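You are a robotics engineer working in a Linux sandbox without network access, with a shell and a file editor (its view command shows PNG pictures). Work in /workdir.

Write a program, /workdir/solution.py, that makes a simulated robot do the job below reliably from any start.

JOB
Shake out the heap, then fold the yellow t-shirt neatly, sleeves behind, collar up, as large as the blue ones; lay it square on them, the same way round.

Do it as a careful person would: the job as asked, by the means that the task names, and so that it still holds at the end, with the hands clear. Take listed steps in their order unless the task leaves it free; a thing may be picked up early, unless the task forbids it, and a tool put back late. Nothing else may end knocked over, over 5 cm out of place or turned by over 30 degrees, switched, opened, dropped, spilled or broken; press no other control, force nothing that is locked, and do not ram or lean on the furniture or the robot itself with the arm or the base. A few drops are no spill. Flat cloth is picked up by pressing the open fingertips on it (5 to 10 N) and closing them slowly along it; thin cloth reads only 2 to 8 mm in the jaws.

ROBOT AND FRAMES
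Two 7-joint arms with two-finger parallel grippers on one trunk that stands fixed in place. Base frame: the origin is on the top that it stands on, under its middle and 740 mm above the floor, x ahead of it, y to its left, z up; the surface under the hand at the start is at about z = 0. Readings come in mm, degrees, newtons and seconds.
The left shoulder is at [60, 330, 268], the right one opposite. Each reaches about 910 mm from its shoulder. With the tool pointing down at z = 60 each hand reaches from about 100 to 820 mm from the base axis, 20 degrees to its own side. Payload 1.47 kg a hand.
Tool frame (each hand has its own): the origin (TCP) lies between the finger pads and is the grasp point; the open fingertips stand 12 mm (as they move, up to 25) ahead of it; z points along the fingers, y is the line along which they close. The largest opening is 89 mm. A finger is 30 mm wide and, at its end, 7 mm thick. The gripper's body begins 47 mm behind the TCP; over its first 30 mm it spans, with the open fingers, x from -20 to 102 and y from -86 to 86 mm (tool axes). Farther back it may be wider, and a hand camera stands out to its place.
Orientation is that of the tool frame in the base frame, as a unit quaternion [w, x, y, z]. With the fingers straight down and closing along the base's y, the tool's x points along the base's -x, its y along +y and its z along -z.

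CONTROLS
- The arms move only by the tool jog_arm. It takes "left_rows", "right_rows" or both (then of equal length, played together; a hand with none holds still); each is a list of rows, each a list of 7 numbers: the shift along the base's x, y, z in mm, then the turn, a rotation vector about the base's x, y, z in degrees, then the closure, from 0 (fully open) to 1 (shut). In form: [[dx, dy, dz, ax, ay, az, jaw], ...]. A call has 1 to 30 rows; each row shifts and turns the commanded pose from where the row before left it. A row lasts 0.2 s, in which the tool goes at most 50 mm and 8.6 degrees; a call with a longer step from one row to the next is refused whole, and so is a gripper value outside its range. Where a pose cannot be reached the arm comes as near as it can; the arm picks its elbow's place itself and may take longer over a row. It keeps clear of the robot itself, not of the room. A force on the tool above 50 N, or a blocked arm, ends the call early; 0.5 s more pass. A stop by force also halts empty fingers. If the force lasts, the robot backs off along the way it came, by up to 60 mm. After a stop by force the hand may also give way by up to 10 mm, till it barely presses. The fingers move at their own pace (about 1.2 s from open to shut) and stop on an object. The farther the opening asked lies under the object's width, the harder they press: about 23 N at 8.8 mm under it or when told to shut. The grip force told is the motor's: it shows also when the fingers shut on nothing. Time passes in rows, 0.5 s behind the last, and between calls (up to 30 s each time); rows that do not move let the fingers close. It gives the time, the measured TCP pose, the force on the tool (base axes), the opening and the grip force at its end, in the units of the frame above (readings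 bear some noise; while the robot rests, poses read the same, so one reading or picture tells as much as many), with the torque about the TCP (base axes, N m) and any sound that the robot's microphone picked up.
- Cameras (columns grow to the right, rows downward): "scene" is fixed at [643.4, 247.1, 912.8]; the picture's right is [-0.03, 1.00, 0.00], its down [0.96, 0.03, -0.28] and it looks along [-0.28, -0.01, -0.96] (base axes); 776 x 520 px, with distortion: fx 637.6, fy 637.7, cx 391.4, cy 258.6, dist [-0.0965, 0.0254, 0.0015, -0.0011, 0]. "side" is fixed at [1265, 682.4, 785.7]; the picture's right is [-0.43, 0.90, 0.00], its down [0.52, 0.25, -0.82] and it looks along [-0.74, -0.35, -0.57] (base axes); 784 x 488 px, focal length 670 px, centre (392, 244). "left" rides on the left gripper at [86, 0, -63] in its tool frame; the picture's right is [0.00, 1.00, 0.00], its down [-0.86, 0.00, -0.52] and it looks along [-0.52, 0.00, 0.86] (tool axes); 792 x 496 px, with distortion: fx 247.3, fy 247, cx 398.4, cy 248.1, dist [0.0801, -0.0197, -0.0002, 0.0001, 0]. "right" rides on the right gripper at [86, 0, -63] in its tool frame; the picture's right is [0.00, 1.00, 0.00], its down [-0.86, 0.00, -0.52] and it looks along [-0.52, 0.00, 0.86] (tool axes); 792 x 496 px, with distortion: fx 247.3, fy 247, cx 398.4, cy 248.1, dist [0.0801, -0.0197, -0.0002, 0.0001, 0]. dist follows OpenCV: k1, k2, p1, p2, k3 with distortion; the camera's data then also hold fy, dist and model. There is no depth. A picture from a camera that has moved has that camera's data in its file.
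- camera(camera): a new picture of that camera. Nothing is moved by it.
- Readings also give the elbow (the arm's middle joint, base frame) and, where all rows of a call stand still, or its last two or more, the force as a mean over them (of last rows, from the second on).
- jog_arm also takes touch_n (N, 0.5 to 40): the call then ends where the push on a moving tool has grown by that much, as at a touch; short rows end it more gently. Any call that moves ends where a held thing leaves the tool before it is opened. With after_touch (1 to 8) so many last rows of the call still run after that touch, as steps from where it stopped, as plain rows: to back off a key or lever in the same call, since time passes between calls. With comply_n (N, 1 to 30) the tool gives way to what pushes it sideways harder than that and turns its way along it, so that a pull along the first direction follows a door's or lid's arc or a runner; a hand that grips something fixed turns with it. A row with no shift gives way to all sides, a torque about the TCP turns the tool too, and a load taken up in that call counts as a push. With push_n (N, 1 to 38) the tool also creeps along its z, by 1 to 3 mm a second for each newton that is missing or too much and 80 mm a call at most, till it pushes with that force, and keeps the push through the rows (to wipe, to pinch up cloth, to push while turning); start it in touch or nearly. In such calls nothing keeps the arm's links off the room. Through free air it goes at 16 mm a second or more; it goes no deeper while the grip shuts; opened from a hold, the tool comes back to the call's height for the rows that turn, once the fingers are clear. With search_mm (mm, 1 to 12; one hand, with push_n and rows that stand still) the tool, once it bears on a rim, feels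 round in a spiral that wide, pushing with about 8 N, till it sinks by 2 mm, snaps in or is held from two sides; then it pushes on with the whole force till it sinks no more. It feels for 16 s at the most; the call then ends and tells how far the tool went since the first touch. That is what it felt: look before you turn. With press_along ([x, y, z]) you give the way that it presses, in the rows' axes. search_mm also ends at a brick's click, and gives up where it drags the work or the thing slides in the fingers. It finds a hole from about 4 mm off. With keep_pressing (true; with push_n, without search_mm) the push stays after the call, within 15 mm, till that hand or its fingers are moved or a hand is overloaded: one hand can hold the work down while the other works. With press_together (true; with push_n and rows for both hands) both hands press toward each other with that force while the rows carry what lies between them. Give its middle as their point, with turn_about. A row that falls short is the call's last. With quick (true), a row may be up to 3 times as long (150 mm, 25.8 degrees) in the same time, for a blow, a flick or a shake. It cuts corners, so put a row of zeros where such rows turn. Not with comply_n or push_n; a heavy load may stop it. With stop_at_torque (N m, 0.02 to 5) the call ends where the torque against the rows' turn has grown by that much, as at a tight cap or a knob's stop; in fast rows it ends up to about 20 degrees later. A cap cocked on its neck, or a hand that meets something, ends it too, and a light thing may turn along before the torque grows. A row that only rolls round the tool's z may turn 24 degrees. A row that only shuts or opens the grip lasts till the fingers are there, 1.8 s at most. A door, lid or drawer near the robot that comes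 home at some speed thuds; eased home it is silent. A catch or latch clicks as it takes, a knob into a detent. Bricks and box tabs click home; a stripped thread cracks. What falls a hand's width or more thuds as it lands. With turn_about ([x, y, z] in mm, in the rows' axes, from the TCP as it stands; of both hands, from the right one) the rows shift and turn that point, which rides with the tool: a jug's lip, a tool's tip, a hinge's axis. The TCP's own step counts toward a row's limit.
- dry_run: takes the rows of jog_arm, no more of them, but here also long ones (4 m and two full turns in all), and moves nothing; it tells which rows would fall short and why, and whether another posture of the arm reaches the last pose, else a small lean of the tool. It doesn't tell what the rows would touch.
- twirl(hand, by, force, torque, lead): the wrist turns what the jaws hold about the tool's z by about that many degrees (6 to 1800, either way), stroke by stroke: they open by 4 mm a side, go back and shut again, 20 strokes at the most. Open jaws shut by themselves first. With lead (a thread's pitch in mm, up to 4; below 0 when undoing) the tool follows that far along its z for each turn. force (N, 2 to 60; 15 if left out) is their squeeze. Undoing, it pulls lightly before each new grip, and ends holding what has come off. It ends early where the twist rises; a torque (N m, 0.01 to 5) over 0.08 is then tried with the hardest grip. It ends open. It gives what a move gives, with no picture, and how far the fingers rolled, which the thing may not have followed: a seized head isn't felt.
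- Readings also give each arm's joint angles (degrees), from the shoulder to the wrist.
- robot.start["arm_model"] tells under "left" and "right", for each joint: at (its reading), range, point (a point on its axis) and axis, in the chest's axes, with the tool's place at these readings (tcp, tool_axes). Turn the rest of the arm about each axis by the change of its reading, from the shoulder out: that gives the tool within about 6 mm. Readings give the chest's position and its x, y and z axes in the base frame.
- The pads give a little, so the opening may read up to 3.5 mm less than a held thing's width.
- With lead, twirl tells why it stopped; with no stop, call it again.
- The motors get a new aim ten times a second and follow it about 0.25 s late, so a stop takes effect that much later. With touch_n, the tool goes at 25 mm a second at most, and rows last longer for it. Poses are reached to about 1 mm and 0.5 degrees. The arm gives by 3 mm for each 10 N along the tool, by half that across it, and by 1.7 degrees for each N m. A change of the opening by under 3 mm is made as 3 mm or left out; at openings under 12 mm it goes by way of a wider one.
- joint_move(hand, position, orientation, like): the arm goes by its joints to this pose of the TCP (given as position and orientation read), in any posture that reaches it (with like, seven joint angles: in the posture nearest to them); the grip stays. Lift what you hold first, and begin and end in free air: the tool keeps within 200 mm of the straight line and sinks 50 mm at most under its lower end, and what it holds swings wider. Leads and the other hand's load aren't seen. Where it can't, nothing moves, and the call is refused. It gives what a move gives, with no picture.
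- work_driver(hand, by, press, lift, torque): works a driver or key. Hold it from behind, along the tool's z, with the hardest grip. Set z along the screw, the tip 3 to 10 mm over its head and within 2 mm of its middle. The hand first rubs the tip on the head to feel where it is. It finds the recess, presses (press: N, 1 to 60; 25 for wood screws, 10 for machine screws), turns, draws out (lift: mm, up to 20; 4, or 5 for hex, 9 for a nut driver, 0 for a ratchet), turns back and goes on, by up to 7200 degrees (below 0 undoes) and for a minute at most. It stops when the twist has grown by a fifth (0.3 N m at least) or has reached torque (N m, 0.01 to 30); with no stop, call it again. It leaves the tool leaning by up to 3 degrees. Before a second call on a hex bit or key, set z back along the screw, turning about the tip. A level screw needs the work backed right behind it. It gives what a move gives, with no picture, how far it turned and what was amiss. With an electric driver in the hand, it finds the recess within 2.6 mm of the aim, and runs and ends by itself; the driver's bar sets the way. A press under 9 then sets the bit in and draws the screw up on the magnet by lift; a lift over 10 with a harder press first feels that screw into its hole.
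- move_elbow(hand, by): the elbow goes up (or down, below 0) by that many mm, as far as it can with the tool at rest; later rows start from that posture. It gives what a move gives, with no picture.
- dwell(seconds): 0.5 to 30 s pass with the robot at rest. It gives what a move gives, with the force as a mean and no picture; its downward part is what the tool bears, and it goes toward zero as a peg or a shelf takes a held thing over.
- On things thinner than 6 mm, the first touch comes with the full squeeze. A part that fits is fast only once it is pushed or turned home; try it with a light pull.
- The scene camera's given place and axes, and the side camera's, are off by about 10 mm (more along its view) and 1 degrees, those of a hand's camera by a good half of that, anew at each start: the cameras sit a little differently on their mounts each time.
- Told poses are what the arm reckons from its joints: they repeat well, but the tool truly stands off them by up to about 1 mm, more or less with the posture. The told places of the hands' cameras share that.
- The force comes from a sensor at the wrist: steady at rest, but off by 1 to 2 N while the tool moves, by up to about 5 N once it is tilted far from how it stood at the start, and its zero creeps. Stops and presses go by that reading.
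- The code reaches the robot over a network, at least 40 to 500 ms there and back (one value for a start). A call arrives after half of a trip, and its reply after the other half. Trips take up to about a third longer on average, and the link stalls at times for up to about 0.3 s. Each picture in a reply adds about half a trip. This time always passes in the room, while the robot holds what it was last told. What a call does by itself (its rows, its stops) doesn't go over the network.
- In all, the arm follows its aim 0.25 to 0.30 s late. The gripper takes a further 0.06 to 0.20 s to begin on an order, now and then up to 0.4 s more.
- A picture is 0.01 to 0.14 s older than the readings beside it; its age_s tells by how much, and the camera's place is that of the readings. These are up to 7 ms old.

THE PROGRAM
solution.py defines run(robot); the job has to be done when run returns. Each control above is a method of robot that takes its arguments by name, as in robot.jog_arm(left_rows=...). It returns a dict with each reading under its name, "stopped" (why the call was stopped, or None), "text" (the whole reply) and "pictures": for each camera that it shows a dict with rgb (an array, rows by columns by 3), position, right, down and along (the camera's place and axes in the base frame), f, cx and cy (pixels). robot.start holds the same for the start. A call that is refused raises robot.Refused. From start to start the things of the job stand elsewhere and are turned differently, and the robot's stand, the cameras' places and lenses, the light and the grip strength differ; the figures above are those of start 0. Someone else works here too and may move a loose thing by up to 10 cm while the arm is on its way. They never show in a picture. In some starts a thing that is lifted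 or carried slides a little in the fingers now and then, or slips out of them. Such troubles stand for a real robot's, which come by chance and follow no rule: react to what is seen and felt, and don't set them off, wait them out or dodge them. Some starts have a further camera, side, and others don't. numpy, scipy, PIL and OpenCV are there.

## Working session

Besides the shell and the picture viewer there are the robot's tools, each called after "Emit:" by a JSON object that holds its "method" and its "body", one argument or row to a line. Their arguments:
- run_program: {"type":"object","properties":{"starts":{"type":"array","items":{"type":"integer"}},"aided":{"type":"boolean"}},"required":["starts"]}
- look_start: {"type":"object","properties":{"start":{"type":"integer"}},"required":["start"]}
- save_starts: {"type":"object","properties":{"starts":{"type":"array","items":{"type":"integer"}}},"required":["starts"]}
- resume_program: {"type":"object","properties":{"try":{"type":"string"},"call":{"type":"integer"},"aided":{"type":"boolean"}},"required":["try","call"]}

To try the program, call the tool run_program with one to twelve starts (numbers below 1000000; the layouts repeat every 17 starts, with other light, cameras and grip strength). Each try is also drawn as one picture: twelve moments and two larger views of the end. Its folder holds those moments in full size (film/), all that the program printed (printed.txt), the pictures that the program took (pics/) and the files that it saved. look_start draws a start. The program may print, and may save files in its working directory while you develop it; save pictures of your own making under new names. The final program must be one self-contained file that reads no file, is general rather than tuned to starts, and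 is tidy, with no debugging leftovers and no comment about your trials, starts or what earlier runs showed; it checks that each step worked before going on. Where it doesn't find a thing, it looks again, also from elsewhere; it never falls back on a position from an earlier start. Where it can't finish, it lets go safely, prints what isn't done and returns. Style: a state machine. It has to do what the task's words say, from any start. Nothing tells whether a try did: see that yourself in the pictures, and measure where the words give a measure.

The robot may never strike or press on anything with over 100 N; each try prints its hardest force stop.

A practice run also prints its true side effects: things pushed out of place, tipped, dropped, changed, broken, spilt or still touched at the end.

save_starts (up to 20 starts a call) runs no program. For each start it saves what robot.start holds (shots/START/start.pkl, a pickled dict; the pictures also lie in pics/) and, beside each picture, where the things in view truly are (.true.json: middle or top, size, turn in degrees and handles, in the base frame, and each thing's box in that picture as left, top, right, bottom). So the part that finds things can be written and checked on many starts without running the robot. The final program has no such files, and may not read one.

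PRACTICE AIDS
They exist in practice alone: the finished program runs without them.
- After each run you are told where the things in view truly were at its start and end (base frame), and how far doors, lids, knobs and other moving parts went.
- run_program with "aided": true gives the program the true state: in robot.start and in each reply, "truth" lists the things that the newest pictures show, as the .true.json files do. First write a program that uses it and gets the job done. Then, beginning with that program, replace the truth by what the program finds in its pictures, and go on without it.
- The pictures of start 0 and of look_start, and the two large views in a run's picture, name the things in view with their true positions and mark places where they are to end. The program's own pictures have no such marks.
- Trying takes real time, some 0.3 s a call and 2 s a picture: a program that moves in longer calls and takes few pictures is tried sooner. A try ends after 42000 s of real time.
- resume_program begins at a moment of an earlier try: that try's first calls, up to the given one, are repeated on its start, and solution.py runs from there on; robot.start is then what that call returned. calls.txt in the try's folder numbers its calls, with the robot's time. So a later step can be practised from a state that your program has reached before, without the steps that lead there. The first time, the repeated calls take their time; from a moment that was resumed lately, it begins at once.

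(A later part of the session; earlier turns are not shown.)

```bash
cd /workdir && sed -i "s/'straight'\*choice.straight/'straight'*bool(choice.straight)/" dev/hooks.py; export OPENBLAS_NUM_THREADS=1; timeout 570 python dev/mock.py 0 2>&1 | cut -c1-260 | grep -v '^seeing\|^shaking\|^checking\|^folding'
```

```text
=== MOCK 0
room 46.0 1021 423
finding the pile of blue shirts
   MOCK clearance -12 jm {'left': (-12, 13, -12, [313.0, 442.0, 337.0]), 'right': (158, 4, 158, [390.0, 29.0, 308.0])}
  PILE [312.3  43.1   0. ] 124.0 [217.2 241.2] 
  SEE 1 area 36848 open 0 flat 0 face 0 [] None  clock 7
  REHEARSE [336, 525] 324 folding -6.0 3s
  HOLD one sure 0.19  spot [314, 546] 312 side 1 keep 0 lift 1 strain 2.3 cost 18 l[719, 511, 9]>[324, 535, 10] lean 11 2s
  AIM left [ 0. -3.] 0s
  PINCH l w3.5 z5 0s
  SEE 2 area 79640 open 0 flat 0 face 0 [] None  clock 20
  HOLD HH sure 0.63  spot [274, 418] 348 side -1 keep 0 lift 1 strain 2.3 cost 18 l[308, 530, 9]>[322, 569, 12] lean 10 r[329, 255, 8]>[256, 261, 10] lean 7 4s
  AIM left [6. 0.] 0s
  AIM right [3. 3.] 0s
  PINCH l w3.5 z8 r w3.5 z3 0s
  STRETCH span 347 0s
   MOCK clearance 10 jm {'left': (26, 14, 26, [479.0, 627.0, 259.0]), 'right': (91, 4, 91, [231.0, 247.0, 116.0])}
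  SEE 3 area 152320 open 1 flat 0 face 1 [ 1.7 -0.6  0.7  1.   1. ] ([363, 183], 66)  clock 31
  HOLD HH sure 1.00  spot [336, 525] 324 side -1 keep -1.0 lift 1 strain 2.7 cost 15 l[242, 268, 7]>[441, 644, 12] lean 14 r[530, 168, 3]>[256, 389, 15] lean 6 4s
  AIM left [10.5  9. ] 0s
  AIM right [-3.   4.5] 0s
  PINCH l w3.5 z3 r w3.5 z4 0s
  STRETCH span 343 0s
  SEE 4 area 161536 open 1 flat 0 face 1 [0.4 0.3 1.1 0.2 0.5] ([333, 513], 328)  clock 44
  HOLD HH sure 1.00  spot [336, 525] 324 side -1 keep -1.0 lift 1 strain 1.4 cost 9 l[419, 635, 4]>[441, 644, 10] lean 6 r[254, 379, 5]>[256, 389, 12] lean 9 4s
  AIM left [ 6.  -1.5] 0s
  AIM right [ 4.5 -9. ] 0s
  PINCH l w3.5 z4 r w3.5 z3 0s
  STRETCH span 347 0s
  SEE 5 area 168544 open 1 flat 1 face 1 [0.6 0.5 0.7 0.1 0.1] ([340, 521], 325)  clock 54
  REHEARSE [340, 521] 324 folding -11.9 3s
  FOLDS {1: 111} FOLD_SIDE [340, 521] 324.9 
  TAKE 10 keys strain 1.0 cost 7 l[257, 382, 9]>[312, 461, 14] lean 22 r[501, 142, 3]>[620, 310, 18] lean 6
  AIM left [7.5 7.5] 0s
  AIM right [9.  1.5] 0s
  PINCH l w3.5 z3 r w3.5 z6 0s
  FOLDS {1: 96, -1: 126} FOLD_SIDE [340, 518] 325.2 
    profile 1 100 97 97 96 97 96 97 95 96 96 96 95 96 94 92 92 88 88
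  TAKE 10 keys strain 0.1 cost 1 l[443, 641, 4]>[407, 589, 13] lean 6
  AIM left [6. 3.] 0s
  PINCH l w3.5 z3 0s
  FOLDS {1: 95, -1: 126} FOLD_SIDE [338, 518] 326.1 
    profile 1 97 95 95 94 96 96 96 94 96 95 97 97 97 96 95 95 93 92
    profile -1 174 174 174 172 170 170 168 169 167 167 167 210 223 230 238 221 189 161
  TAKE 10 keys strain 0.1 cost 1 l[444, 645, 4]>[403, 584, 12] lean 6
  AIM left [6. 0.] 1s
  PINCH l w3.5 z3 0s
  FOLDS {1: 94, -1: 126} FOLD_SIDE [336, 515] 326.1 
    profile 1 96 94 94 95 94 94 95 94 95 95 97 96 95 94 94 93 92 92
    profile -1 178 176 174 174 172 172 170 168 169 169 167 211 224 231 240 221 193 161
  TAKE 10 keys strain 0.4 cost 1 l[443, 645, 4]>[399, 579, 13] lean 6
  AIM left [7.5 3. ] 0s
  PINCH l w3.5 z3 0s
  FOLDS {1: 93, -1: 126} FOLD_SIDE [338, 514] 326.1 
    profile 1 94 92 93 92 95 93 94 93 95 95 96 95 95 94 94 93 91 91
    profile -1 178 177 177 175 174 173 171 172 171 169 170 212 226 232 242 223 194 162
  TAKE 10 keys strain 0.4 cost 1 l[447, 645, 4]>[400, 576, 13] lean 6
  AIM left [4.5 1.5] 0s
  PINCH l w3.5 z3 0s
  FOLDS {1: 93, -1: 126} FOLD_SIDE [338, 513] 326.0 
    profile 1 93 92 93 92 93 92 94 93 95 93 95 94 94 93 92 92 90 90
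    profile -1 179 178 178 177 175 175 173 172 171 171 170 213 227 233 243 221 191 163
  TAKE 10 keys strain 0.1 cost 1 l[447, 645, 4]>[400, 575, 14] lean 6
  AIM left [4.5 3. ] 0s
  PINCH l w3.5 z3 0s
  FOLDS {1: 93, -1: 126} FOLD_SIDE [336, 512] 326.1 
    profile 1 92 90 93 91 93 91 93 93 95 94 95 94 96 93 93 92 90 90
    profile -1 177 177 177 176 174 175 174 172 172 170 169 212 226 232 243 219 190 162
  TAKE 10 keys strain 0.4 cost 1 l[445, 643, 4]>[399, 575, 13] lean 6
  AIM left [6. 3.] 0s
  PINCH l w3.5 z3 0s
  TROUBLE 'a side does not stay folded'
  FOLDS {1: 93, -1: 126} SHAKE_OUT [339, 513] 326.0 
    profile 1 92 90 93 91 92 91 94 92 95 94 96 94 95 92 92 93 90 89
    profile -1 178 179 178 177 175 174 173 172 172 170 170 213 227 234 244 222 194 162
  HOLD HS sure 0.66  spot [295, 439] 348 side -1 keep 0 lift 1 strain 0.1 cost 3 l[756, 501, 8]>[358, 661, 11] lean 9 r[314, 439, 18]>[262, 211, 10] lean 53 4s
  AIM left [-3.  3.] 0s
  AIM right [ 1.5 -9. ] 0s
  PINCH l w3.5 z3 r w3.5 z5 0s
  STRETCH span 492 0s
  SEE 14 area 117220 open 0 flat 0 face 0 [] None  clock 94
  HOLD AS sure 0.97  spot [316, 461] 336 side -1 keep 0 lift 1 strain 0.2 cost 3 l[451, 609, 7]>[407, 628, 10] lean 6 r[582, 255, 13]>[252, 281, 11] lean 25 4s
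  AIM left [0. 3.] 0s
  AIM right [-7.5  1.5] 0s
  PINCH l w3.5 z3 r w3.5 z8 0s
  STRETCH span 412 0s
   MOCK clearance 10 jm {'left': (47, 12, 47, [414.0, 173.0, 240.0]), 'right': (165, 4, 165, [483.0, 242.0, 433.0])}
  SEE 15 area 156100 open 0 flat 0 face 0 [3.6 0.3 0.1 0.1 0.8] ([659, 282], 145)  clock 107
  HOLD SS sure 1.00  spot [316, 461] 336 side -1 keep 0 lift 1 strain 0.1 cost 3 l[510, 674, 8]>[423, 665, 11] lean 8 r[244, 281, 8]>[236, 245, 10] lean 8 6s
  AIM left [-1.5  3. ] 1s
  AIM right [1.5 6. ] 1s
  PINCH l w3.5 z3 r w3.5 z3 0s
  STRETCH span 492 0s
  SEE 16 area 124628 open 0 flat 0 face 0 [6.7 0.1 0.3 0.2 2.5] ([636, 305], 155)  clock 122
  HOLD HH sure 1.00  spot [315, 503] 336 side -1 keep 0 lift 1 strain 0.2 cost 3 l[685, 455, 7]>[393, 641, 10] lean 6 r[546, 175, 7]>[265, 353, 13] lean 6 4s
  AIM left [-3.  6.] 0s
  AIM right [-4.5  6. ] 0s
  PINCH l w3.5 z3 r w3.5 z3 0s
  STRETCH span 347 0s
  SEE 17 area 172736 open 1 flat 1 face 1 [ 0.3  0.3  0.1  0.  -0.2] ([306, 508], 337)  clock 134
  REHEARSE [306, 508] 337 folding -6.9 7s
  FOLDS {1: 111} FOLD_SIDE [306, 508] 337.3 
  TAKE 10 keys strain 0.0 cost 1 l[528, 153, 4]>[627, 389, 12] lean 7 r[254, 356, 4]>[290, 443, 18] lean 6
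  AIM left [ 3. 12.] 1s
  AIM right [7.5 0. ] 1s
  PINCH l w3.5 z3 r w3.5 z3 0s
  FOLDS {1: 97, -1: 125} FOLD_SIDE [304, 505] 337.7 
    profile 1 98 97 95 97 95 96 97 98 98 100 99 98 97 96 97 95 94 94
  TAKE 10 keys strain 0.4 cost 1 l[378, 648, 4]>[354, 587, 13] lean 6
  AIM left [7.5 3. ] 0s
  PINCH l w3.5 z3 0s
  FOLDS {1: 96, -1: 125} FOLD_SIDE [302, 505] 337.9 
    profile 1 97 96 95 96 95 96 96 98 98 100 98 98 97 98 97 95 96 94
    profile -1 174 174 174 173 172 171 171 171 170 170 168 215 233 249 252 223 194 165
  TAKE 10 keys strain 0.1 cost 1 l[378, 652, 4]>[349, 582, 16] lean 6
  AIM left [6. 3.] 1s
  PINCH l w3.5 z3 0s
  FOLDS {1: 95, -1: 125} FOLD_SIDE [303, 504] 338.1 
    profile 1 95 96 93 96 95 96 97 98 97 98 98 96 97 94 97 94 93 94
    profile -1 176 175 174 173 172 172 171 172 169 168 169 218 236 252 247 217 187 159
  TAKE 10 keys strain 0.4 cost 1 l[376, 655, 4]>[346, 581, 14] lean 6
  AIM left [9. 0.] 1s
  PINCH l w3.5 z3 0s
  FOLDS {1: 94, -1: 125} FOLD_SIDE [301, 503] 338.1 
    profile 1 95 94 93 94 93 94 94 96 96 97 96 96 95 94 95 94 93 93
    profile -1 178 177 177 176 175 175 173 173 172 170 171 217 235 250 255 224 193 166
  TAKE 10 keys strain 0.1 cost 1 l[378, 654, 4]>[347, 577, 16] lean 6
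  AIM left [7.5 1.5] 0s
  PINCH l w3.5 z3 0s
  FOLDS {1: 93, -1: 125} FOLD_SIDE [300, 502] 337.9 
    profile 1 94 94 92 93 92 93 92 95 95 97 94 95 94 93 94 92 93 91
    profile -1 179 177 177 177 175 175 174 175 173 172 171 219 237 253 256 225 196 165
  TAKE 10 keys strain 0.3 cost 1 l[377, 653, 4]>[346, 576, 14] lean 6
  AIM left [7.5 3. ] 1s
  PINCH l w3.5 z3 0s
  FOLDS {1: 92, -1: 125} FOLD_SIDE [301, 501] 337.9 
    profile 1 93 94 91 92 92 92 92 94 94 95 95 94 93 92 93 92 91 92
    profile -1 180 179 178 178 176 176 175 174 173 172 172 220 236 253 257 225 195 166
  TAKE 10 keys strain 0.3 cost 1 l[379, 653, 4]>[347, 574, 15] lean 6
  AIM left [7.5 3. ] 0s
  PINCH l w3.5 z3 0s
  TROUBLE 'a side does not stay folded'
  FOLDS {1: 92, -1: 125} SHAKE_OUT [300, 500] 338.2 
    profile 1 91 91 88 90 90 92 92 94 93 94 93 94 93 92 94 90 92 91
    profile -1 180 179 179 180 179 177 177 176 175 174 172 219 237 253 257 229 197 167
  HOLD HH sure 0.63  spot [315, 503] 336 side -1 keep 0 lift 1 strain 1.4 cost 10 l[377, 640, 7]>[393, 641, 9] lean 6 r[285, 424, 10]>[265, 353, 11] lean 16 4s
  AIM left [7.5 3. ] 1s
  AIM right [ 4.5 -4.5] 0s
  PINCH l w3.5 z3 r w3.5 z4 0s
  STRETCH span 280 1s
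   MOCK miss right [14.4]
   MOCK miss left [34.2]
   MOCK miss right [41.6]
   MOCK miss left [63.6]
   MOCK miss right [66.3]
   MOCK miss left [92.8]
   MOCK miss right [91.5]
   MOCK miss left [121.7]
   MOCK miss right [117.1]
   MOCK miss left [150.4]
   MOCK miss right [143.2]
   MOCK miss left [178.8]
   MOCK miss right [169.7]
   MOCK miss left [111.6]
   MOCK miss right [100.9]
   MOCK miss left [208.]
   MOCK miss right [180.4]
   MOCK miss left [118.1]
   MOCK miss right [102.6]
   MOCK miss left [214.6]
   MOCK miss right [182.8]
   MOCK miss left [174.6]
   MOCK miss right [151.9]
   MOCK miss left [130.4]
   MOCK miss right [115.]
   MOCK miss left [73.2]
   MOCK miss right [63.3]
   MOCK miss right [345.2]
   MOCK miss right [681.]
   MOCK clearance -33 jog {'left': (48, 12, 48, [683.0, 487.0, 303.0]), 'right': (-33, 18, -33, [236.0, -25.0, -147.0])}
   MOCK miss right [611.8]
   MOCK miss right [308.6]
   MOCK clearance -1 jog {'left': (29, 13, 29, [616.0, 516.0, 238.0]), 'right': (-1, 25, -1, [379.0, 156.0, -63.0])}
   MOCK miss right [507.5]
   MOCK clearance -13 jog {'left': (28, 13, 28, [583.0, 531.0, 206.0]), 'right': (-13, 20, -13, [263.0, 32.0, -107.0])}
   MOCK miss right [113.7]
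   MOCK miss right [331.1]
   MOCK clearance -21 jog {'left': (37, 11, 37, [517.0, 560.0, 142.0]), 'right': (-21, 21, -21, [291.0, 136.0, -123.0])}
   MOCK miss right [426.8]
   MOCK clearance -29 jog {'left': (38, 11, 38, [485.0, 575.0, 111.0]), 'right': (-29, 20, -29, [242.0, 83.0, -119.0])}
   MOCK miss right [201.8]
   MOCK miss right [222.2]
   MOCK miss right [159.9]
   MOCK clearance -34 jog {'left': (55, 11, 55, [379.0, 611.0, 10.0]), 'right': (-34, 22, -34, [256.0, 309.0, -107.0])}
  TROUBLE Trouble('the right hand did not get where it was sent')
   MOCK miss right [15.1]
   MOCK miss right [22.]
   MOCK miss right [28.6]
   MOCK miss right [29.4]
   MOCK miss right [30.2]
  SEE 26 area 127484 open 0 flat 0 face 0 [ 3.8 -0.5  0.9  2.1  2.4] ([255, 381], 345)  clock 184
  HOLD AA sure 0.90  spot [337, 483] 324 side -1 keep 0 lift 1 strain 0.2 cost 1 l[664, 397, 6]>[437, 595, 10] lean 6 r[588, 165, 7]>[261, 352, 10] lean 6 4s
  AIM left [1.5 1.5] 0s
  AIM right [-1.5  3. ] 0s
  PINCH l w3.5 z5 r w3.5 z3 0s
  STRETCH span 332 0s
  SEE 27 area 162336 open 1 flat 1 face -1 [0.5 0.1 0.6 0.9 0.4] ([676, 248], 145)  clock 196
  HOLD HH sure 1.00  spot [336, 525] 324 side -1 keep -1.0 lift 1 strain 0.0 cost 2 l[722, 368, 3]>[441, 644, 11] lean 6 r[573, 151, 4]>[256, 389, 12] lean 6 4s
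  AIM left [-7.5  0. ] 1s
  AIM right [-4.5  6. ] 1s
  PINCH l w3.5 z7 r w3.5 z6 0s
  STRETCH span 310 0s
  SEE 28 area 169472 open 1 flat 1 face 1 [0.3 0.3 0.1 0.7 0. ] ([304, 548], 326)  clock 212
  REHEARSE [304, 548] 325 folding -11.7 4s
  FOLDS {1: 111} FOLD_SIDE [304, 548] 325.5 
  TAKE 10 keys strain 0.0 cost 0 l[441, 158, 5]>[589, 372, 12] lean 8
  AIM left [10.5  1.5] 1s
  PINCH l w3.5 z3 0s
  FOLDS {1: 111} FOLD_SIDE [302, 544] 326.2 
    profile 1 121 148 159 148 139 135 128 122 118 115 114 111 110 107 106 104 103 101
  TAKE 10 keys strain 0.4 cost 4 l[268, 386, 9]>[309, 446, 16] lean 22
  AIM left [7.5 6. ] 1s
  PINCH l w3.5 z5 0s
  FOLDS {1: 107, -1: 115} FOLD_SIDE [302, 545] 326.2 
    profile 1 98 100 100 102 108 107 110 111 113 110 112 109 110 108 105 106 105 102
  TAKE 10 keys strain 0.0 cost 1 l[721, 556, 6]>[582, 348, 25] lean 11
  AIM left [0. 3.] 1s
  PINCH l w3.5 z3 0s
  FOLDS {1: 106, -1: 115} FOLD_SIDE [304, 544] 326.0 
    profile 1 100 102 102 104 107 108 111 111 113 110 113 110 109 106 105 105 104 103
    profile -1 145 146 142 137 135 133 129 127 126 123 123 120 121 118 119 114 115 115
  TAKE 10 keys strain 0.1 cost 1 l[395, 650, 4]>[370, 614, 13] lean 6
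  AIM left [12.  10.5] 0s
  PINCH l w3.5 z3 0s
  FOLDS {1: 106, -1: 115} FOLD_SIDE [305, 545] 325.9 
    profile 1 99 101 101 103 108 107 110 110 113 109 111 107 107 106 104 105 104 101
    profile -1 143 172 173 173 172 172 173 174 167 157 146 146 141 136 133 129 124 115
  TAKE 10 keys strain 0.3 cost 1 l[439, 651, 4]>[390, 578, 16] lean 6
  AIM left [3. 0.] 0s
  PINCH l w3.5 z3 0s
  FOLDS {1: 106, -1: 124} FOLD_HALF [310, 552] 325.9 
    profile 1 98 100 102 102 106 107 108 109 112 110 110 109 109 106 105 106 104 102
    profile -1 117 119 123 125 124 128 131 132 134 136 134 132 131 125 121 120 115 109
  TAKE 10 keys strain 0.2 cost 3 l[719, 384, 9]>[344, 635, 27] lean 10 r[629, 237, 18]>[246, 508, 35] lean 53
  AIM left [-1.5  0. ] 1s
  AIM right [ -9.  -13.5] 0s
  PINCH l w3.5 z3 r w3.5 z3 0s
  TROUBLE 'the folded shirt is not neat: size'
  PACKET at [328.2 355.5] turn 18.8 size [266.7 242.6] want [222.2 252.2] misfit 387 {'size': 2.34, 'sticking out': 0.62, 'corners': 1.36, 'collar': 1.11} own [384.7 521.7] 142.9 pile [312.5  43.3] 124.1 clock 243
  HOLD one sure 0.70  spot [314, 546] 312 side 1 keep 0 lift 1 strain 0.4 cost 9 l[398, 360, 9]>[324, 535, 13] lean 11 3s
  AIM left [ 0.  10.5] 0s
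  PINCH l w3.5 z11 0s
  SEE 36 area 67860 open 0 flat 0 face 0 [] None  clock 256
  HOLD one sure 0.55  spot [314, 546] 312 side 1 keep 0 lift 1 strain 1.6 cost 8 l[316, 554, 10]>[324, 535, 9] lean 16 4s
  AIM left [ 6.  -1.5] 0s
  PINCH l w3.5 z11 0s
  SEE 37 area 68176 open 0 flat 0 face 0 [] None  clock 268
  HOLD HS sure 0.15  spot [337, 483] 336 side -1 keep 0 lift 1 strain 0.2 cost 2 l[618, 315, 9]>[444, 687, 10] lean 11 r[437, 277, 10]>[257, 266, 11] lean 13 4s
  AIM left [-4.5  9. ] 0s
  AIM right [-12.   0.] 0s
  PINCH l w3.5 z3 r w3.5 z7 0s
  STRETCH span 254 0s
  SEE 38 area 134764 open 1 flat 0 face 1 [2.2 0.1 1.6 1.9 2. ] ([276, 451], 336)  clock 280
  HOLD HH sure 1.00  spot [336, 525] 324 side -1 keep -1.0 lift 1 strain 0.4 cost 3 l[358, 585, 5]>[441, 644, 10] lean 7 r[275, 371, 6]>[256, 389, 13] lean 10 5s
  AIM left [7.5 1.5] 0s
  AIM right [  9. -18.] 0s
  PINCH l w3.5 z3 r w3.5 z3 0s
  STRETCH span 306 0s
  SEE 39 area 149320 open 0 flat 0 face 0 [3.5 0.5 0.9 2.1 1.1] ([740, 381], 179)  clock 290
  HOLD AA sure 0.83  spot [337, 483] 324 side -1 keep 0 lift 1 strain 0.3 cost 6 l[330, 527, 10]>[437, 595, 11] lean 14 r[331, 252, 7]>[261, 352, 11] lean 6 5s
  AIM left [ 6.  -1.5] 0s
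  AIM right [-3.  -1.5] 0s
  PINCH l w3.5 z3 r w3.5 z3 0s
  STRETCH span 328 0s
  SEE 40 area 165144 open 1 flat 1 face -1 [0.2 0.2 1.  0.4 0.3] ([677, 229], 144)  clock 303
  HOLD HH sure 1.00  spot [315, 503] 336 side -1 keep -1.0 lift 1 strain 0.2 cost 4 l[761, 363, 5]>[393, 641, 11] lean 7 r[577, 121, 3]>[265, 353, 14] lean 6 6s
  AIM left [-1.5  6. ] 1s
  AIM right [-3.   4.5] 0s
  PINCH l w3.5 z3 r w3.5 z6 0s
  STRETCH span 347 0s
   MOCK clearance 7 jm {'left': (45, 12, 45, [396.0, 204.0, 236.0]), 'right': (170, 4, 170, [626.0, 241.0, 188.0])}
  SEE 41 area 166852 open 1 flat 1 face 1 [0.4 0.4 0.8 0.6 0.2] ([302, 500], 336)  clock 318
  REHEARSE [302, 500] 336 folding -14.6 4s
  FOLDS {1: 111} FOLD_SIDE [302, 500] 336.5 
  TAKE 10 keys strain 0.9 cost 10 l[262, 373, 9]>[277, 408, 17] lean 22 r[556, 167, 3]>[628, 332, 20] lean 5
  AIM left [ 1.5 10.5] 1s
  AIM right [-1.5  6. ] 1s
  PINCH l w3.5 z3 r w3.5 z3 0s
  FOLDS {1: 94, -1: 128} FOLD_SIDE [305, 502] 335.8 
    profile 1 106 104 101 100 100 98 98 96 96 96 92 92 88 86 87 82 80 80
  TAKE 10 keys strain 0.4 cost 1 l[388, 641, 4]>[363, 585, 13] lean 6
  AIM left [-1.5  0. ] 0s
  PINCH l w3.5 z3 0s
  FOLDS {1: 94, -1: 128} FOLD_SIDE [292, 486] 338.5 
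    profile 1 95 92 93 93 94 95 95 96 95 96 95 96 94 94 94 91 91 91
    profile -1 185 185 185 182 180 179 178 176 175 174 173 210 228 244 258 242 208 170
  TAKE 10 keys strain 0.1 cost 1 l[376, 643, 4]>[342, 556, 15] lean 6
  AIM left [6. 3.] 1s
  PINCH l w3.5 z3 0s
  FOLDS {1: 93, -1: 128} FOLD_SIDE [291, 485] 338.7 
    profile 1 93 92 93 93 94 95 95 96 96 97 94 96 95 94 93 92 92 91
    profile -1 187 187 184 183 181 180 179 177 175 174 171 215 231 246 260 231 200 170
  TAKE 10 keys strain 0.3 cost 1 l[374, 644, 4]>[339, 555, 15] lean 7
Not done: the yellow shirt does not lie folded on the pile. Stopped while folding a side in: the shirt has been handled 40 times.
=== END 0 extent [159.7 -44.6] [644.2 469.5] sim 1362 s, real 343 s
```

```bash
cd /workdir && ls q/done | tr '\n' ' '; grep -l "fold2\|fold(" q/done/* | tail -4 | xargs tail -n 22 | cut -c1-330
```

```text
01.py 02.py 10.py 12.py 21.py 22.py 23.py 24.py 25.py 26.py ==> q/done/21.py <==
L=X(robot,1,(287,59,164)); L.outline=pickle.load(open(glob.glob('/workdir/runs/012*/see_start.pkl')[0],'rb'))[0]
F=fit_pattern(L.outline,pattern()[pattern()[:,1]<230],[F1]); print(F.origin,F.angle)
spot=Frame([258,368,0],347); hh_lay(L,F,spot); L.see('laid',spot.at(pattern()))
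sp=Spread(L.outline,L.views,1); F=sp.frame; print('SPREAD',F.origin,F.angle,np.array(sp.flaws)*10,sp.face,getattr(sp,'contrast',None))
def side_grips(side):
    ups,outs=side_profile(L.outline,F,side); print('profile',outs[::2]); k=(outs-500*((ups<290)|(ups>400))).argmax()
    return [Grip(F.at([side*outs[1],16])+3*UP,side*F.side),Grip(F.at([side*(outs[k]-3),ups[k]])+3*UP,side*F.side)]
g=side_grips(-1)[1:]; fold(L,g,[mirror(F,x,0,-107,16) for x in g],'sleeve'); L.see('sleeve',F.at(pattern()),6)
g=side_grips(-1)[:1]; fold(L,g,[mirror(F,x,0,-107,16) for x in g],'corner'); L.see('corner',F.at(pattern()),6); side_grips(-1)
g=side_grips(1); fold(L,g,[mirror(F,x,0,107,16) for x in g],'side'); L.see('side',F.at(pattern()),6); side_grips(1)
g=[Grip(F.at([x,200+L.outline.extent(F.at((x,200)),F.up)])+6*UP,F.up,14) for x in(88,-88)]
fold(L,g,[mirror(F,x,1,236,26) for x in g],'half',height=8,speed=200); L.see('half',ring(F.at([0,117]),190),12,half=220); b=L.outline.box(); print('BOX',b.origin,b.angle,b.size); L.side('end')

==> q/done/22.py <==
F=fit_pattern(L.outline,pattern()[pattern()[:,1]<230],[F1]); print(F.origin,F.angle)
spot=Frame([258,380,0],344); hh_lay2(L,F,spot); L.see('laid',spot.at(pattern()))
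sp=Spread(L.outline,L.views,1); F=sp.frame; print('SPREAD',F.origin,F.angle,np.array(sp.flaws)*10,sp.face,getattr(sp,'contrast',None)); folds={}
for side in(1,-1):
    for n in range(3):
        ups,outs=side_profile(L.outline,F,side)
        if outs.max()<120: break
        if n==0: k=(outs-500*((ups<290)|(ups>400))).argmax(); g=Grip(F.at([side*(outs[k]-3),ups[k]])+3*UP,side*F.side)
        else: k=(outs-ups/20).argmax(); g=Grip(F.at([side*outs[k],ups[k]+6])+3*UP,side*F.side,np.clip((outs[k]-107)/2.2,8,11))
        x,y=F.local(g.held); fold2(L,[g],[F.at([side*min(214-side*x,side*x-10),y])+(15+10*(n==0 and side<0))*UP],f's{side}_{n}')
        L.see(f's{side}_{n}',F.at(pattern()),6); F=refit(L,F,folds,side)
    folds[side]=np.median(side_profile(L.outline,F,side)[1])
F=refit(L,F,folds,0); F=Frame(F.at([(folds[1]-folds[-1])/2,0]),F.angle)
g=[Grip(F.at([x,200+L.outline.extent(F.at((x,200)),F.up)])+5*UP,F.up,12) for x in(86,-86)]
fold2(L,g,[mirror(F,x,1,236,26) for x in g],'half',height=8,speed=240,snap=True); L.see('half',ring(F.at([0,117]),190),15,half=220)
b=L.outline.box().facing(F.angle+180); print('BOX',b.origin,b.angle,b.size); L.side('packet')
h=L.handler; pile=L.room.pile; g=Grip(b.origin-b.up*L.outline.extent(b.origin,-b.up)+5*UP,-b.up,14); goal=pile.at([0,-116+30])
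g,c=h.plan_any([o for _,o in h.hands_for([(g,(goal,-pile.up,41))])],hang_keys); describe(c); L.take(g,c,15)
L.rows(c).along(c,[2],120).play(); L.snap('dragged',[*c,L.cam])
L.rows(c).along(c,[3,4],220).play(); L.grip('hang'); L.snap('hang',[*HANDS,'scene',L.cam])
L.rows(c).along(c,[5,6],200).rest(2).along(c,[7,8,9],200).play(); L.snap('laid',[*c,L.cam]); let_go2(L,c)
L.see('pile',ring(pile.origin,190),55,half=220); b=L.outline.box().facing(pile.angle); print('BOX',pile.local(b.origin),b.angle-pile.angle,b.size); L.side('end')

==> q/done/23.py <==
F=fit_pattern(L.outline,pattern()[pattern()[:,1]<230],[F1]); print(F.origin,F.angle)
spot=Frame([258,380,0],344); hh_lay2(L,F,spot); L.see('laid',spot.at(pattern()))
sp=Spread(L.outline,L.views,1); F=sp.frame; print('SPREAD',F.origin,F.angle,np.array(sp.flaws)*10,sp.face,getattr(sp,'contrast',None)); folds={}
for side in(1,-1):
    for n in range(3):
        ups,outs=side_profile(L.outline,F,side)
        if outs.max()<120: break
        if n==0: k=(outs-500*((ups<290)|(ups>400))).argmax(); g=Grip(F.at([side*(outs[k]-3),ups[k]])+3*UP,side*F.side)
        else: k=(outs-ups/20).argmax(); g=Grip(F.at([side*outs[k],ups[k]+6])+3*UP,side*F.side,np.clip((outs[k]-107)/2.2,8,11))
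        x,y=F.local(g.held); fold2(L,[g],[F.at([side*min(214-side*x,side*x-10),y])+(15+10*(n==0 and side<0))*UP],f's{side}_{n}')
        L.see(f's{side}_{n}',F.at(pattern()),6); F=refit(L,F,folds,side)
    folds[side]=np.median(side_profile(L.outline,F,side)[1])
F=refit(L,F,folds,0); F=Frame(F.at([(folds[1]-folds[-1])/2,0]),F.angle)
g=[Grip(F.at([x,200+L.outline.extent(F.at((x,200)),F.up)])+5*UP,F.up,12) for x in(86,-86)]
fold2(L,g,[mirror(F,x,1,236,26) for x in g],'half',height=8,speed=240,snap=True); L.see('half',ring(F.at([0,117]),190),15,half=220)
b=L.outline.box().facing(F.angle+180); print('BOX',b.origin,b.angle,b.size); L.side('packet')
h=L.handler; pile=L.room.pile; g=Grip(b.origin-b.up*L.outline.extent(b.origin,-b.up)+5*UP,-b.up,14); goal=pile.at([0,-116+30])
g,c=h.plan_any([o for _,o in h.hands_for([(g,(goal,-pile.up,41))])],hang_keys); describe(c); L.take(g,c,15)
L.rows(c).along(c,[2],120).play(); L.snap('dragged',[*c,L.cam])
L.rows(c).along(c,[3,4],220).play(); L.grip('hang'); L.snap('hang',[*HANDS,'scene',L.cam])
L.rows(c).along(c,[5,6],200).rest(2).along(c,[7,8,9],200).play(); L.snap('laid',[*c,L.cam]); let_go2(L,c)
L.see('pile',ring(pile.origin,190),55,half=220); b=L.outline.box().facing(pile.angle); print('BOX',pile.local(b.origin),b.angle-pile.angle,b.size); L.side('end')

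==> q/done/24.py <==
    else: k=(outs-ups/20).argmax(); g=Grip(F.at([side*outs[k],ups[k]+6])+3*UP,side*F.side,np.clip((outs[k]-107)/2.2,8,11))
    x,y=F.local(g.held); return g,F.at([side*min(218-side*x,side*x-10),y])+(11+12*(what=='s' and side<0))*UP
for side in(1,-1):
    jobs=[job(F,side,w) for w in 'hs']
    todo=['hs'] if h.plan_any([o for _,o in h.hands_for(jobs)],fold_keys) else ['h','s']
    for n,what in enumerate(todo+['x']):
        if what=='x' and side_profile(L.outline,F,side)[1].max()<124: break
        fold2(L,*zip(*[job(F,side,w) for w in what]),f's{side}_{what}')
        L.see(f's{side}_{what}',F.at(pattern()),6); F=refit(L,F,folds,side)
    folds[side]=np.median(side_profile(L.outline,F,side)[1])
F=refit(L,F,folds,0); F=Frame(F.at([(folds[1]-folds[-1])/2,0]),F.angle); hem=100-L.outline.extent(F.at([0,100]),-F.up)
for xs in((84,-84),(78,-78),(70,-84),(84,-70),(70,-70)):
    g=[Grip(F.at([x,200+L.outline.extent(F.at((x,200)),F.up)])+5*UP,F.up,12) for x in xs]; t=[mirror(F,x,1,237+hem/2,24) for x in g]
    if h.plan_any([o for _,o in h.hands_for(list(zip(g,t)))],fold_keys): break
fold2(L,g,t,'half',height=8,speed=240,snap=True); L.see('half',ring(F.at([0,117]),190),15,half=220)
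b=L.outline.box().facing(F.angle+180); print('BOX',b.origin,b.angle,b.size); L.side('packet')
pile=L.room.pile; g=Grip(b.origin-b.up*L.outline.extent(b.origin,-b.up)+5*UP,-b.up,14); goal=pile.at([0,-116+30])
g,c=h.plan_any([o for _,o in h.hands_for([(g,(goal,-pile.up,41))])],hang_keys); describe(c); L.take(g,c,15)
L.rows(c).along(c,[2],120).play(); L.snap('dragged',[*c,L.cam])
L.rows(c).along(c,[3,4],220).play(); L.grip('hang'); L.snap('hang',[*HANDS,'scene',L.cam])
L.rows(c).along(c,[5,6],200).rest(2).along(c,[7,8,9],200).play(); L.snap('laid',[*c,L.cam]); let_go2(L,c)
L.see('pile',ring(pile.origin,190),55,half=220); b=L.outline.box().facing(pile.angle); print('BOX',pile.local(b.origin),b.angle-pile.angle,b.size); L.side('end')
```

```bash
cd /workdir && python - <<'EOF'
import sys; sys.path.insert(0,'/workdir/dev')
from ed import edit
edit('src/b_arm.py',
('''        index = np.arange(len(self.play))
''','''        self.owners = np.r_[np.tile(np.r_[0, np.repeat(range(count), 3)], len(keys)), np.repeat(range(count), 4)]
        index = np.arange(len(self.play))
'''),
('''        self.begun, self.stages = postures, self.stages[self.stages >= key]
        planned = self.strain
''','''        self.begun, self.stages, self.play = postures, self.stages[self.stages >= key], self.play * (self.owners > key)
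        planned = self.strain
'''))
edit('src/e_moves.py',
('''        planned = dict(course.places)
''','''        planned, settled = dict(course.places), course.settled
'''),
('''            course.places = planned
            self.go_on(course, key)
''','''            course.places, course.settled = planned, settled
            Rows(self.body, HANDS).along(course, [key], 200).play()
            self.check_course(course, key)
'''),
('''        if not self.go_on(course, 0):
            raise Trouble("the arms cannot do the move from the postures they took")

''','''        self.check_course(course, 0)

'''),
('''    def pinch(self, course):
''','''    def check_course(self, course, key):
        if not self.go_on(course, key):
            raise Trouble("the arms cannot go on from the postures they took")

    def pinch(self, course):
'''))
edit('src/i_job.py',
('''        if not self.handler.go_on(course, 4):
            raise Trouble("the arms cannot lay the shirt out from the postures they took")
''','''        self.handler.check_course(course, 4)
'''),
('''        self.frame = self.folds = self.side = self.refolds = None
''','''        self.frame = self.folds = self.side = self.tries = None             # folds and tries are kept for each side
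'''),
('''        self.frame, self.folds, self.refolds, self.moves = spread.frame, {}, 0, 0
''','''        self.frame, self.folds, self.tries, self.moves = spread.frame, {}, {1: 0, -1: 0}, 0
'''),
('''            self.refolds += side in self.folds
            if self.refolds > 5:
''','''            if self.tries[side] >= 5:
'''),
('''        course = self.folder.side(self.outline, self.frame, self.side, self.folds[self.side], len(self.folds) == 2)[0]
        self.take(course, 5, course.count)
''','''        courses = self.folder.side(self.outline, self.frame, self.side, self.folds[self.side], len(self.folds) == 2)
        course = courses[self.tries[self.side] % len(courses)]
        self.take(course, 5, course.count)
        self.tries[self.side] += 1
'''))
edit('dev/mock.py',("ell=r.uniform(11,15)","ell=float(os.environ.get('ELL',0)) or r.uniform(11,15)"))
EOF
cat > dev/mk.sh <<'EOF'
#!/bin/bash
# quiet mock runs: logs in /tmp/mock_START.txt
export OPENBLAS_NUM_THREADS=1
for a in "$@"; do python /workdir/dev/mock.py $a > /tmp/mock_$a.txt 2>&1; done
EOF
chmod +x dev/mk.sh; touch data/stop; (ELL=8 MOST=20 dev/mk.sh 2 &  ELL=8 MOST=20 dev/mk.sh 1; wait); for a in 2 1; do grep -v '^seeing\|^shaking\|^checking\|^folding\|AIM\|PINCH\|STRETCH\|profile' /tmp/mock_$a.txt | cut -c1-200; done
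```

```text
=== MOCK 2
room -44.0 625 537
finding the pile of blue shirts
  PILE [-212.5   83.3    0. ] 50.2 [216.3 239. ] 
  SEE 1 area 34636 open 0 flat 0 face 0 [] None  clock 14
  REHEARSE FAILED the arms cannot bring the folded shirt to the pile from there 54s
  REHEARSE [597, -80] 204 folding 0.5 49s
  HOLD one sure 0.60  spot [537, -315] 132 side 1 keep 0 lift 1 strain 0.1 cost 7 r[206, -272, 12]>[527, -303, 14] lean 22 3s
  SEE 2 area 66180 open 0 flat 0 face 0 [] None  clock 132
  HOLD one sure 0.48  spot [467, 45] 252 side 1 keep 0 lift 1 strain 0.0 cost 1 r[526, -315, 8]>[463, 31, 10] lean 7 3s
  SEE 3 area 72784 open 0 flat 0 face 0 [] None  clock 141
  HOLD HS sure 0.41  spot [531, 25] 228 side 1 keep 0 lift 1 strain 0.1 cost 4 l[469, 27, 9]>[350, 168, 12] lean 10 r[361, -401, 10]>[692, -140, 11] lean 15 5s
  SEE 4 area 111748 open 0 flat 0 face 0 [] None  clock 154
  HOLD AA sure 0.91  spot [575, -17] 216 side 1 keep 0 lift 1 strain 0.5 cost 8 l[631, -185, 18]>[474, 96, 11] lean 50 r[356, -208, 9]>[651, -147, 9] lean 11 6s
  SEE 5 area 144156 open 1 flat 0 face 1 [ 2.2 -0.1  1.6  0.8  1.4] ([230, -272], 36)  clock 169
  HOLD HH sure 1.00  spot [402, 150] 240 side 1 keep -1.0 lift 1 strain 0.7 cost 9 l[173, -145, 6]>[258, 216, 15] lean 11 r[325, -357, 9]>[531, 58, 11] lean 22 12s
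  SEE 6 area 138284 open 0 flat 0 face 0 [ 2.  -0.1  1.7  0.6  1.8] ([424, 147], 244)  clock 187
  HOLD AA sure 0.54  spot [575, -17] 216 side 1 keep 0 lift 1 strain 0.6 cost 7 l[126, -149, 8]>[474, 96, 9] lean 8 r[339, -243, 11]>[651, -147, 9] lean 19 5s
  SEE 7 area 130296 open 0 flat 0 face 0 [4.1 0.1 1.4 2.  2.2] ([552, 63], 245)  clock 197
  HOLD AS sure 0.59  spot [510, 46] 228 side 1 keep 0 lift 1 strain 1.2 cost 7 l[376, 61, 8]>[359, 162, 10] lean 8 r[642, -121, 7]>[641, -93, 12] lean 6 5s
  GO_ON key 5 strain 18.3 0s
  SEE 8 area 69484 open 0 flat 0 face 0 [] None  clock 211
  HOLD one sure 0.67  spot [467, 45] 252 side 1 keep 0 lift 1 strain 0.0 cost 1 r[501, -418, 8]>[463, 31, 10] lean 8 3s
  SEE 9 area 65008 open 0 flat 0 face 0 [] None  clock 219
  HOLD HS sure 0.25  spot [531, 25] 228 side 1 keep 0 lift 1 strain 3.3 cost 7 l[472, 7, 8]>[350, 168, 11] lean 8 r[344, -413, 11]>[692, -140, 9] lean 18 5s
  SEE 10 area 91240 open 0 flat 0 face 0 [] None  clock 231
  HOLD AH sure 0.54  spot [531, 25] 228 side 1 keep 0 lift 1 strain 2.7 cost 12 l[349, 143, 9]>[354, 164, 10] lean 10 r[382, -172, 11]>[689, -137, 13] lean 18 5s
  SEE 11 area 130216 open 0 flat 0 face 0 [ 2.9 -0.1  1.6  1.8  2.2] ([244, 73], 320)  clock 243
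  HOLD AA sure 0.66  spot [575, -17] 216 side 1 keep 0 lift 1 strain 0.4 cost 8 l[648, -96, 11]>[474, 96, 9] lean 18 r[461, -289, 7]>[651, -147, 12] lean 6 4s
  SEE 12 area 140492 open 0 flat 0 face 0 [ 2.3 -0.   1.7  0.6  1.6] ([238, -254], 34)  clock 253
  HOLD HH sure 0.66  spot [597, -80] 204 side 1 keep 0 lift 1 strain 1.3 cost 16 l[185, -128, 9]>[519, 58, 11] lean 10 r[338, -361, 11]>[647, -230, 10] lean 17 14s
  SEE 13 area 148568 open 1 flat 1 face 1 [ 1.3 -0.3  1.1  1.2  1.2] ([636, -55], 204)  clock 276
  REHEARSE [636, -55] 204 folding 28.8 50s
  FOLDS {1: 111} FOLD_SIDE [636, -55] 204.5 
  TAKE 10 keys strain 0.4 cost 1 l[224, -35, 4]>[287, -172, 12] lean 6
  SEE 14 area 128960 open 0 flat 0 face 0 [ 2.8 -0.2  1.9  1.   2.3] ([618, -46], 207)  clock 333
  HOLD HS sure 0.74  spot [531, 25] 228 side 1 keep 0 lift 1 strain 0.5 cost 11 l[660, -180, 15]>[350, 168, 12] lean 36 r[425, -398, 7]>[692, -140, 10] lean 7 5s
  SEE 15 area 156716 open 1 flat 0 face 1 [ 1.6 -0.2  0.3  0.9  0.7] ([276, 77], 301)  clock 346
  HOLD HH sure 1.00  spot [597, -80] 204 side 1 keep 1.0 lift 1 strain 1.6 cost 8 l[181, -34, 4]>[519, 58, 10] lean 6 r[408, 127, 5]>[647, -230, 10] lean 7 7s
   MOCK clearance 8 jog {'left': (8, 24, 8, [164.0, -37.0, 30.0]), 'right': (84, 19, 84, [395.0, 139.0, 31.0])}
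  GO_ON key 4 strain 26.9 0s
  TROUBLE Trouble('the arms cannot go on from the postures they took')
   MOCK clearance 7 jog {'left': (7, 20, 7, [83.0, -165.0, 338.0]), 'right': (168, 23, 25, [152.0, -407.0, 106.0])}
  SEE 16 area 33592 open 0 flat 0 face 0 [] None  clock 365
  HOLD one sure 0.37  spot [619, -143] 180 side 1 keep 0 lift 1 strain 1.9 cost 14 l[82, -100, 12]>[604, -143, 11] lean 22 3s
  SEE 17 area 59748 open 0 flat 0 face 0 [] None  clock 375
  HOLD one sure 0.57  spot [467, 45] 252 side 1 keep 0 lift 1 strain 0.0 cost 1 r[608, -149, 7]>[463, 31, 9] lean 6 4s
  SEE 18 area 57844 open 0 flat 0 face 0 [] None  clock 385
  HOLD HS sure 0.43  spot [531, 25] 228 side 1 keep 0 lift 1 strain 0.6 cost 6 l[464, -4, 7]>[350, 168, 12] lean 6 r[342, -430, 11]>[692, -140, 10] lean 18 5s
  SEE 19 area 97656 open 0 flat 0 face 0 [] None  clock 397
  HOLD SS sure 0.91  spot [531, 25] 228 side 1 keep 0 lift 1 strain 1.0 cost 7 l[352, 155, 11]>[350, 168, 11] lean 19 r[389, -270, 10]>[692, -140, 10] lean 15 6s
  SEE 20 area 114928 open 0 flat 0 face 0 [] None  clock 410
  HOLD HH sure 0.98  spot [597, -80] 204 side 1 keep 0 lift 1 strain 0.5 cost 8 l[192, -85, 6]>[519, 58, 10] lean 6 r[405, -300, 9]>[647, -230, 10] lean 11 12s
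  SEE 21 area 152740 open 1 flat 1 face 1 [ 0.5 -0.2  1.2  0.5  1. ] ([607, -71], 206)  clock 435
  REHEARSE [607, -71] 205 folding -5.2 51s
  FOLDS {1: 111} FOLD_SIDE [607, -71] 205.6 
  TAKE 10 keys strain 0.0 cost 2 l[524, 58, 4]>[558, -13, 13] lean 6 r[217, -29, 6]>[298, -197, 18] lean 11
Not done: the yellow shirt does not lie folded on the pile. Stopped while folding a side in: the shirt has been handled 20 times.
=== END 2 extent [386.4 -48.1] [872.3 471. ] sim 832 s, real 499 s
=== MOCK 1
room 46.0 1045 429
finding the pile of blue shirts
   MOCK clearance -22 jm {'left': (-22, 13, -22, [322.0, 453.0, 351.0]), 'right': (152, 4, 152, [385.0, 68.0, 343.0])}
  PILE [284.4  58.    0. ] 163.9 [199.8 221.7] 
  SEE 1 area 36668 open 0 flat 0 face 0 [] None  clock 9
  REHEARSE FAILED the arms cannot fold the shirt in half where it lies 2s
  REHEARSE [246, 354] 348 folding -6.1 3s
  HOLD one sure 0.12  spot [285, 524] 312 side 1 keep 0 lift 1 strain 0.2 cost 2 l[524, 344, 9]>[295, 513, 16] lean 12 3s
  SEE 2 area 53128 open 0 flat 0 face 0 [] None  clock 27
  HOLD HS sure 0.61  spot [245, 396] 348 side -1 keep 0 lift 1 strain 1.9 cost 31 l[254, 507, 9]>[307, 618, 10] lean 10 r[354, 291, 6]>[212, 168, 51] lean 6 4s
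  SEE 3 area 124560 open 0 flat 0 face 0 [ 5.4 -0.1  0.9  2.6  2.5] ([398, 659], 274)  clock 40
  HOLD AA sure 0.83  spot [224, 374] 348 side -1 keep 0 lift 1 strain 0.4 cost 6 l[303, 241, 11]>[270, 518, 11] lean 20 r[570, 263, 11]>[208, 225, 11] lean 18 4s
  SEE 4 area 135056 open 0 flat 0 face 0 [3.2 0.  1.6 0.4 1.9] ([616, 290], 169)  clock 52
  HOLD HH sure 0.94  spot [245, 396] 348 side -1 keep 0 lift 1 strain 0.4 cost 8 l[624, 444, 9]>[292, 547, 14] lean 11 r[564, 155, 11]>[227, 239, 11] lean 17 4s
  SEE 5 area 149084 open 1 flat 0 face -1 [ 0.8 -0.2  1.   0.5  1.2] ([207, 394], 346)  clock 63
  HOLD HH sure 1.00  spot [245, 396] 348 side -1 keep 1.0 lift 1 strain 2.1 cost 7 l[267, 529, 9]>[292, 547, 14] lean 21 r[197, 250, 6]>[227, 239, 10] lean 12 4s
  SEE 6 area 145692 open 1 flat 0 face -1 [ 1.  -0.2  1.6  0.7  1.4] ([225, 397], 353)  clock 77
  HOLD HH sure 1.00  spot [307, 461] 336 side -1 keep 1.0 lift 1 strain 0.4 cost 8 l[285, 538, 7]>[385, 599, 10] lean 15 r[222, 258, 4]>[257, 311, 11] lean 6 7s
  SEE 7 area 146052 open 1 flat 0 face -1 [ 1.  -0.2  1.4  0.5  1.3] ([292, 468], 335)  clock 95
  HOLD HH sure 1.00  spot [245, 396] 348 side -1 keep 1.0 lift 1 strain 0.1 cost 4 l[371, 589, 4]>[292, 547, 12] lean 6 r[257, 324, 5]>[227, 239, 10] lean 7 5s
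  SEE 8 area 146368 open 1 flat 0 face -1 [ 0.8 -0.4  1.4  0.6  1.3] ([236, 398], 351)  clock 109
  HOLD AA sure 0.84  spot [329, 440] 324 side -1 keep 1.0 lift 1 strain 0.3 cost 2 l[660, 454, 7]>[429, 553, 9] lean 6 r[617, 201, 10]>[253, 310, 9] lean 13 4s
  SEE 9 area 133648 open 0 flat 0 face 0 [2.8 0.  1.7 0.4 2. ] ([636, 189], 142)  clock 120
  HOLD HS sure 0.66  spot [245, 396] 348 side -1 keep 0 lift 1 strain 0.1 cost 5 l[515, 525, 9]>[307, 618, 13] lean 11 r[529, 93, 7]>[212, 168, 53] lean 6 4s
  SEE 10 area 105388 open 0 flat 0 face 0 [] None  clock 132
  HOLD AS sure 0.96  spot [287, 397] 336 side -1 keep 0 lift 1 strain 0.7 cost 4 l[394, 600, 9]>[378, 564, 10] lean 10 r[472, 249, 7]>[224, 217, 17] lean 6 4s
  SEE 11 area 125700 open 0 flat 0 face 0 [5.8 0.2 0.9 0.5 2.5] ([601, 218], 145)  clock 145
  HOLD HH sure 0.83  spot [245, 396] 348 side -1 keep 0 lift 1 strain 0.1 cost 4 l[658, 354, 9]>[292, 547, 14] lean 13 r[493, 117, 7]>[227, 239, 10] lean 6 4s
  SEE 12 area 151380 open 1 flat 1 face -1 [ 1.  -0.3  0.9  0.8  1. ] ([206, 395], 350)  clock 158
  HOLD HH sure 1.00  spot [245, 396] 348 side -1 keep 1.0 lift 1 strain 0.4 cost 7 l[251, 540, 9]>[292, 547, 13] lean 21 r[207, 264, 7]>[227, 239, 12] lean 13 9s
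  SEE 13 area 145104 open 1 flat 1 face -1 [ 1.  -0.1  1.3  0.8  1.4] ([229, 396], 350)  clock 177
  HOLD HH sure 1.00  spot [307, 461] 336 side -1 keep 1.0 lift 1 strain 0.4 cost 6 l[288, 525, 8]>[385, 599, 9] lean 19 r[233, 262, 5]>[257, 311, 9] lean 8 6s
  SEE 14 area 148448 open 1 flat 0 face -1 [ 1.2 -0.1  1.6  1.   1.2] ([285, 453], 345)  clock 195
  HOLD AA sure 0.86  spot [329, 440] 324 side -1 keep 1.0 lift 1 strain 0.1 cost 2 l[715, 455, 8]>[429, 553, 9] lean 7 r[644, 213, 12]>[253, 310, 8] lean 21 4s
  SEE 15 area 130408 open 0 flat 0 face 0 [3.8 0.2 1.7 0.6 2.2] ([630, 197], 144)  clock 205
  HOLD HS sure 0.77  spot [245, 396] 348 side -1 keep 0 lift 1 strain 0.2 cost 3 l[512, 544, 7]>[307, 618, 11] lean 6 r[536, 106, 7]>[212, 168, 51] lean 7 4s
  SEE 16 area 99848 open 0 flat 0 face 0 [] None  clock 217
  HOLD AS sure 0.91  spot [287, 397] 336 side -1 keep 0 lift 1 strain 0.4 cost 3 l[370, 592, 10]>[378, 564, 11] lean 14 r[480, 233, 6]>[224, 217, 15] lean 6 4s
  SEE 17 area 129148 open 0 flat 0 face 0 [ 5.2 -0.   0.7  0.6  2.3] ([610, 228], 146)  clock 228
  HOLD SS sure 0.70  spot [245, 396] 336 side -1 keep 0 lift 1 strain 0.1 cost 3 l[476, 573, 7]>[352, 600, 11] lean 6 r[246, 231, 7]>[165, 180, 14] lean 6 5s
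  SEE 18 area 109608 open 0 flat 0 face 0 [] None  clock 244
  HOLD HH sure 0.95  spot [245, 396] 348 side -1 keep 0 lift 1 strain 0.6 cost 9 l[567, 409, 8]>[292, 547, 9] lean 8 r[444, 146, 19]>[227, 239, 11] lean 21 6s
  SEE 19 area 151820 open 1 flat 1 face -1 [ 0.7 -0.2  1.2  0.9  1. ] ([226, 386], 350)  clock 258
  HOLD HH sure 1.00  spot [245, 396] 348 side -1 keep 1.0 lift 1 strain 3.2 cost 16 l[274, 523, 9]>[292, 547, 13] lean 22 r[238, 252, 5]>[227, 239, 12] lean 9 6s
  SEE 20 area 151308 open 1 flat 1 face -1 [ 0.7 -0.3  1.   0.6  1. ] ([228, 394], 349)  clock 274
  HOLD HH sure 1.00  spot [245, 396] 348 side -1 keep 1.0 lift 1 strain 0.4 cost 7 l[280, 542, 7]>[292, 547, 10] lean 16 r[224, 258, 6]>[227, 239, 11] lean 10 6s
  SEE 21 area 149612 open 1 flat 1 face -1 [ 0.7 -0.3  1.1  0.7  1.1] ([240, 385], 348)  clock 288
  HOLD HH sure 1.00  spot [307, 461] 336 side -1 keep 1.0 lift 1 strain 0.4 cost 5 l[292, 529, 8]>[385, 599, 11] lean 18 r[241, 246, 4]>[257, 311, 13] lean 6 4s
Not done: the yellow shirt does not lie folded on the pile. Stopped while shaking the shirt out: the shirt has been handled 20 times.
=== END 1 extent [ 117.  -345.3] [536.1 140.5] sim 995 s, real 303 s
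```

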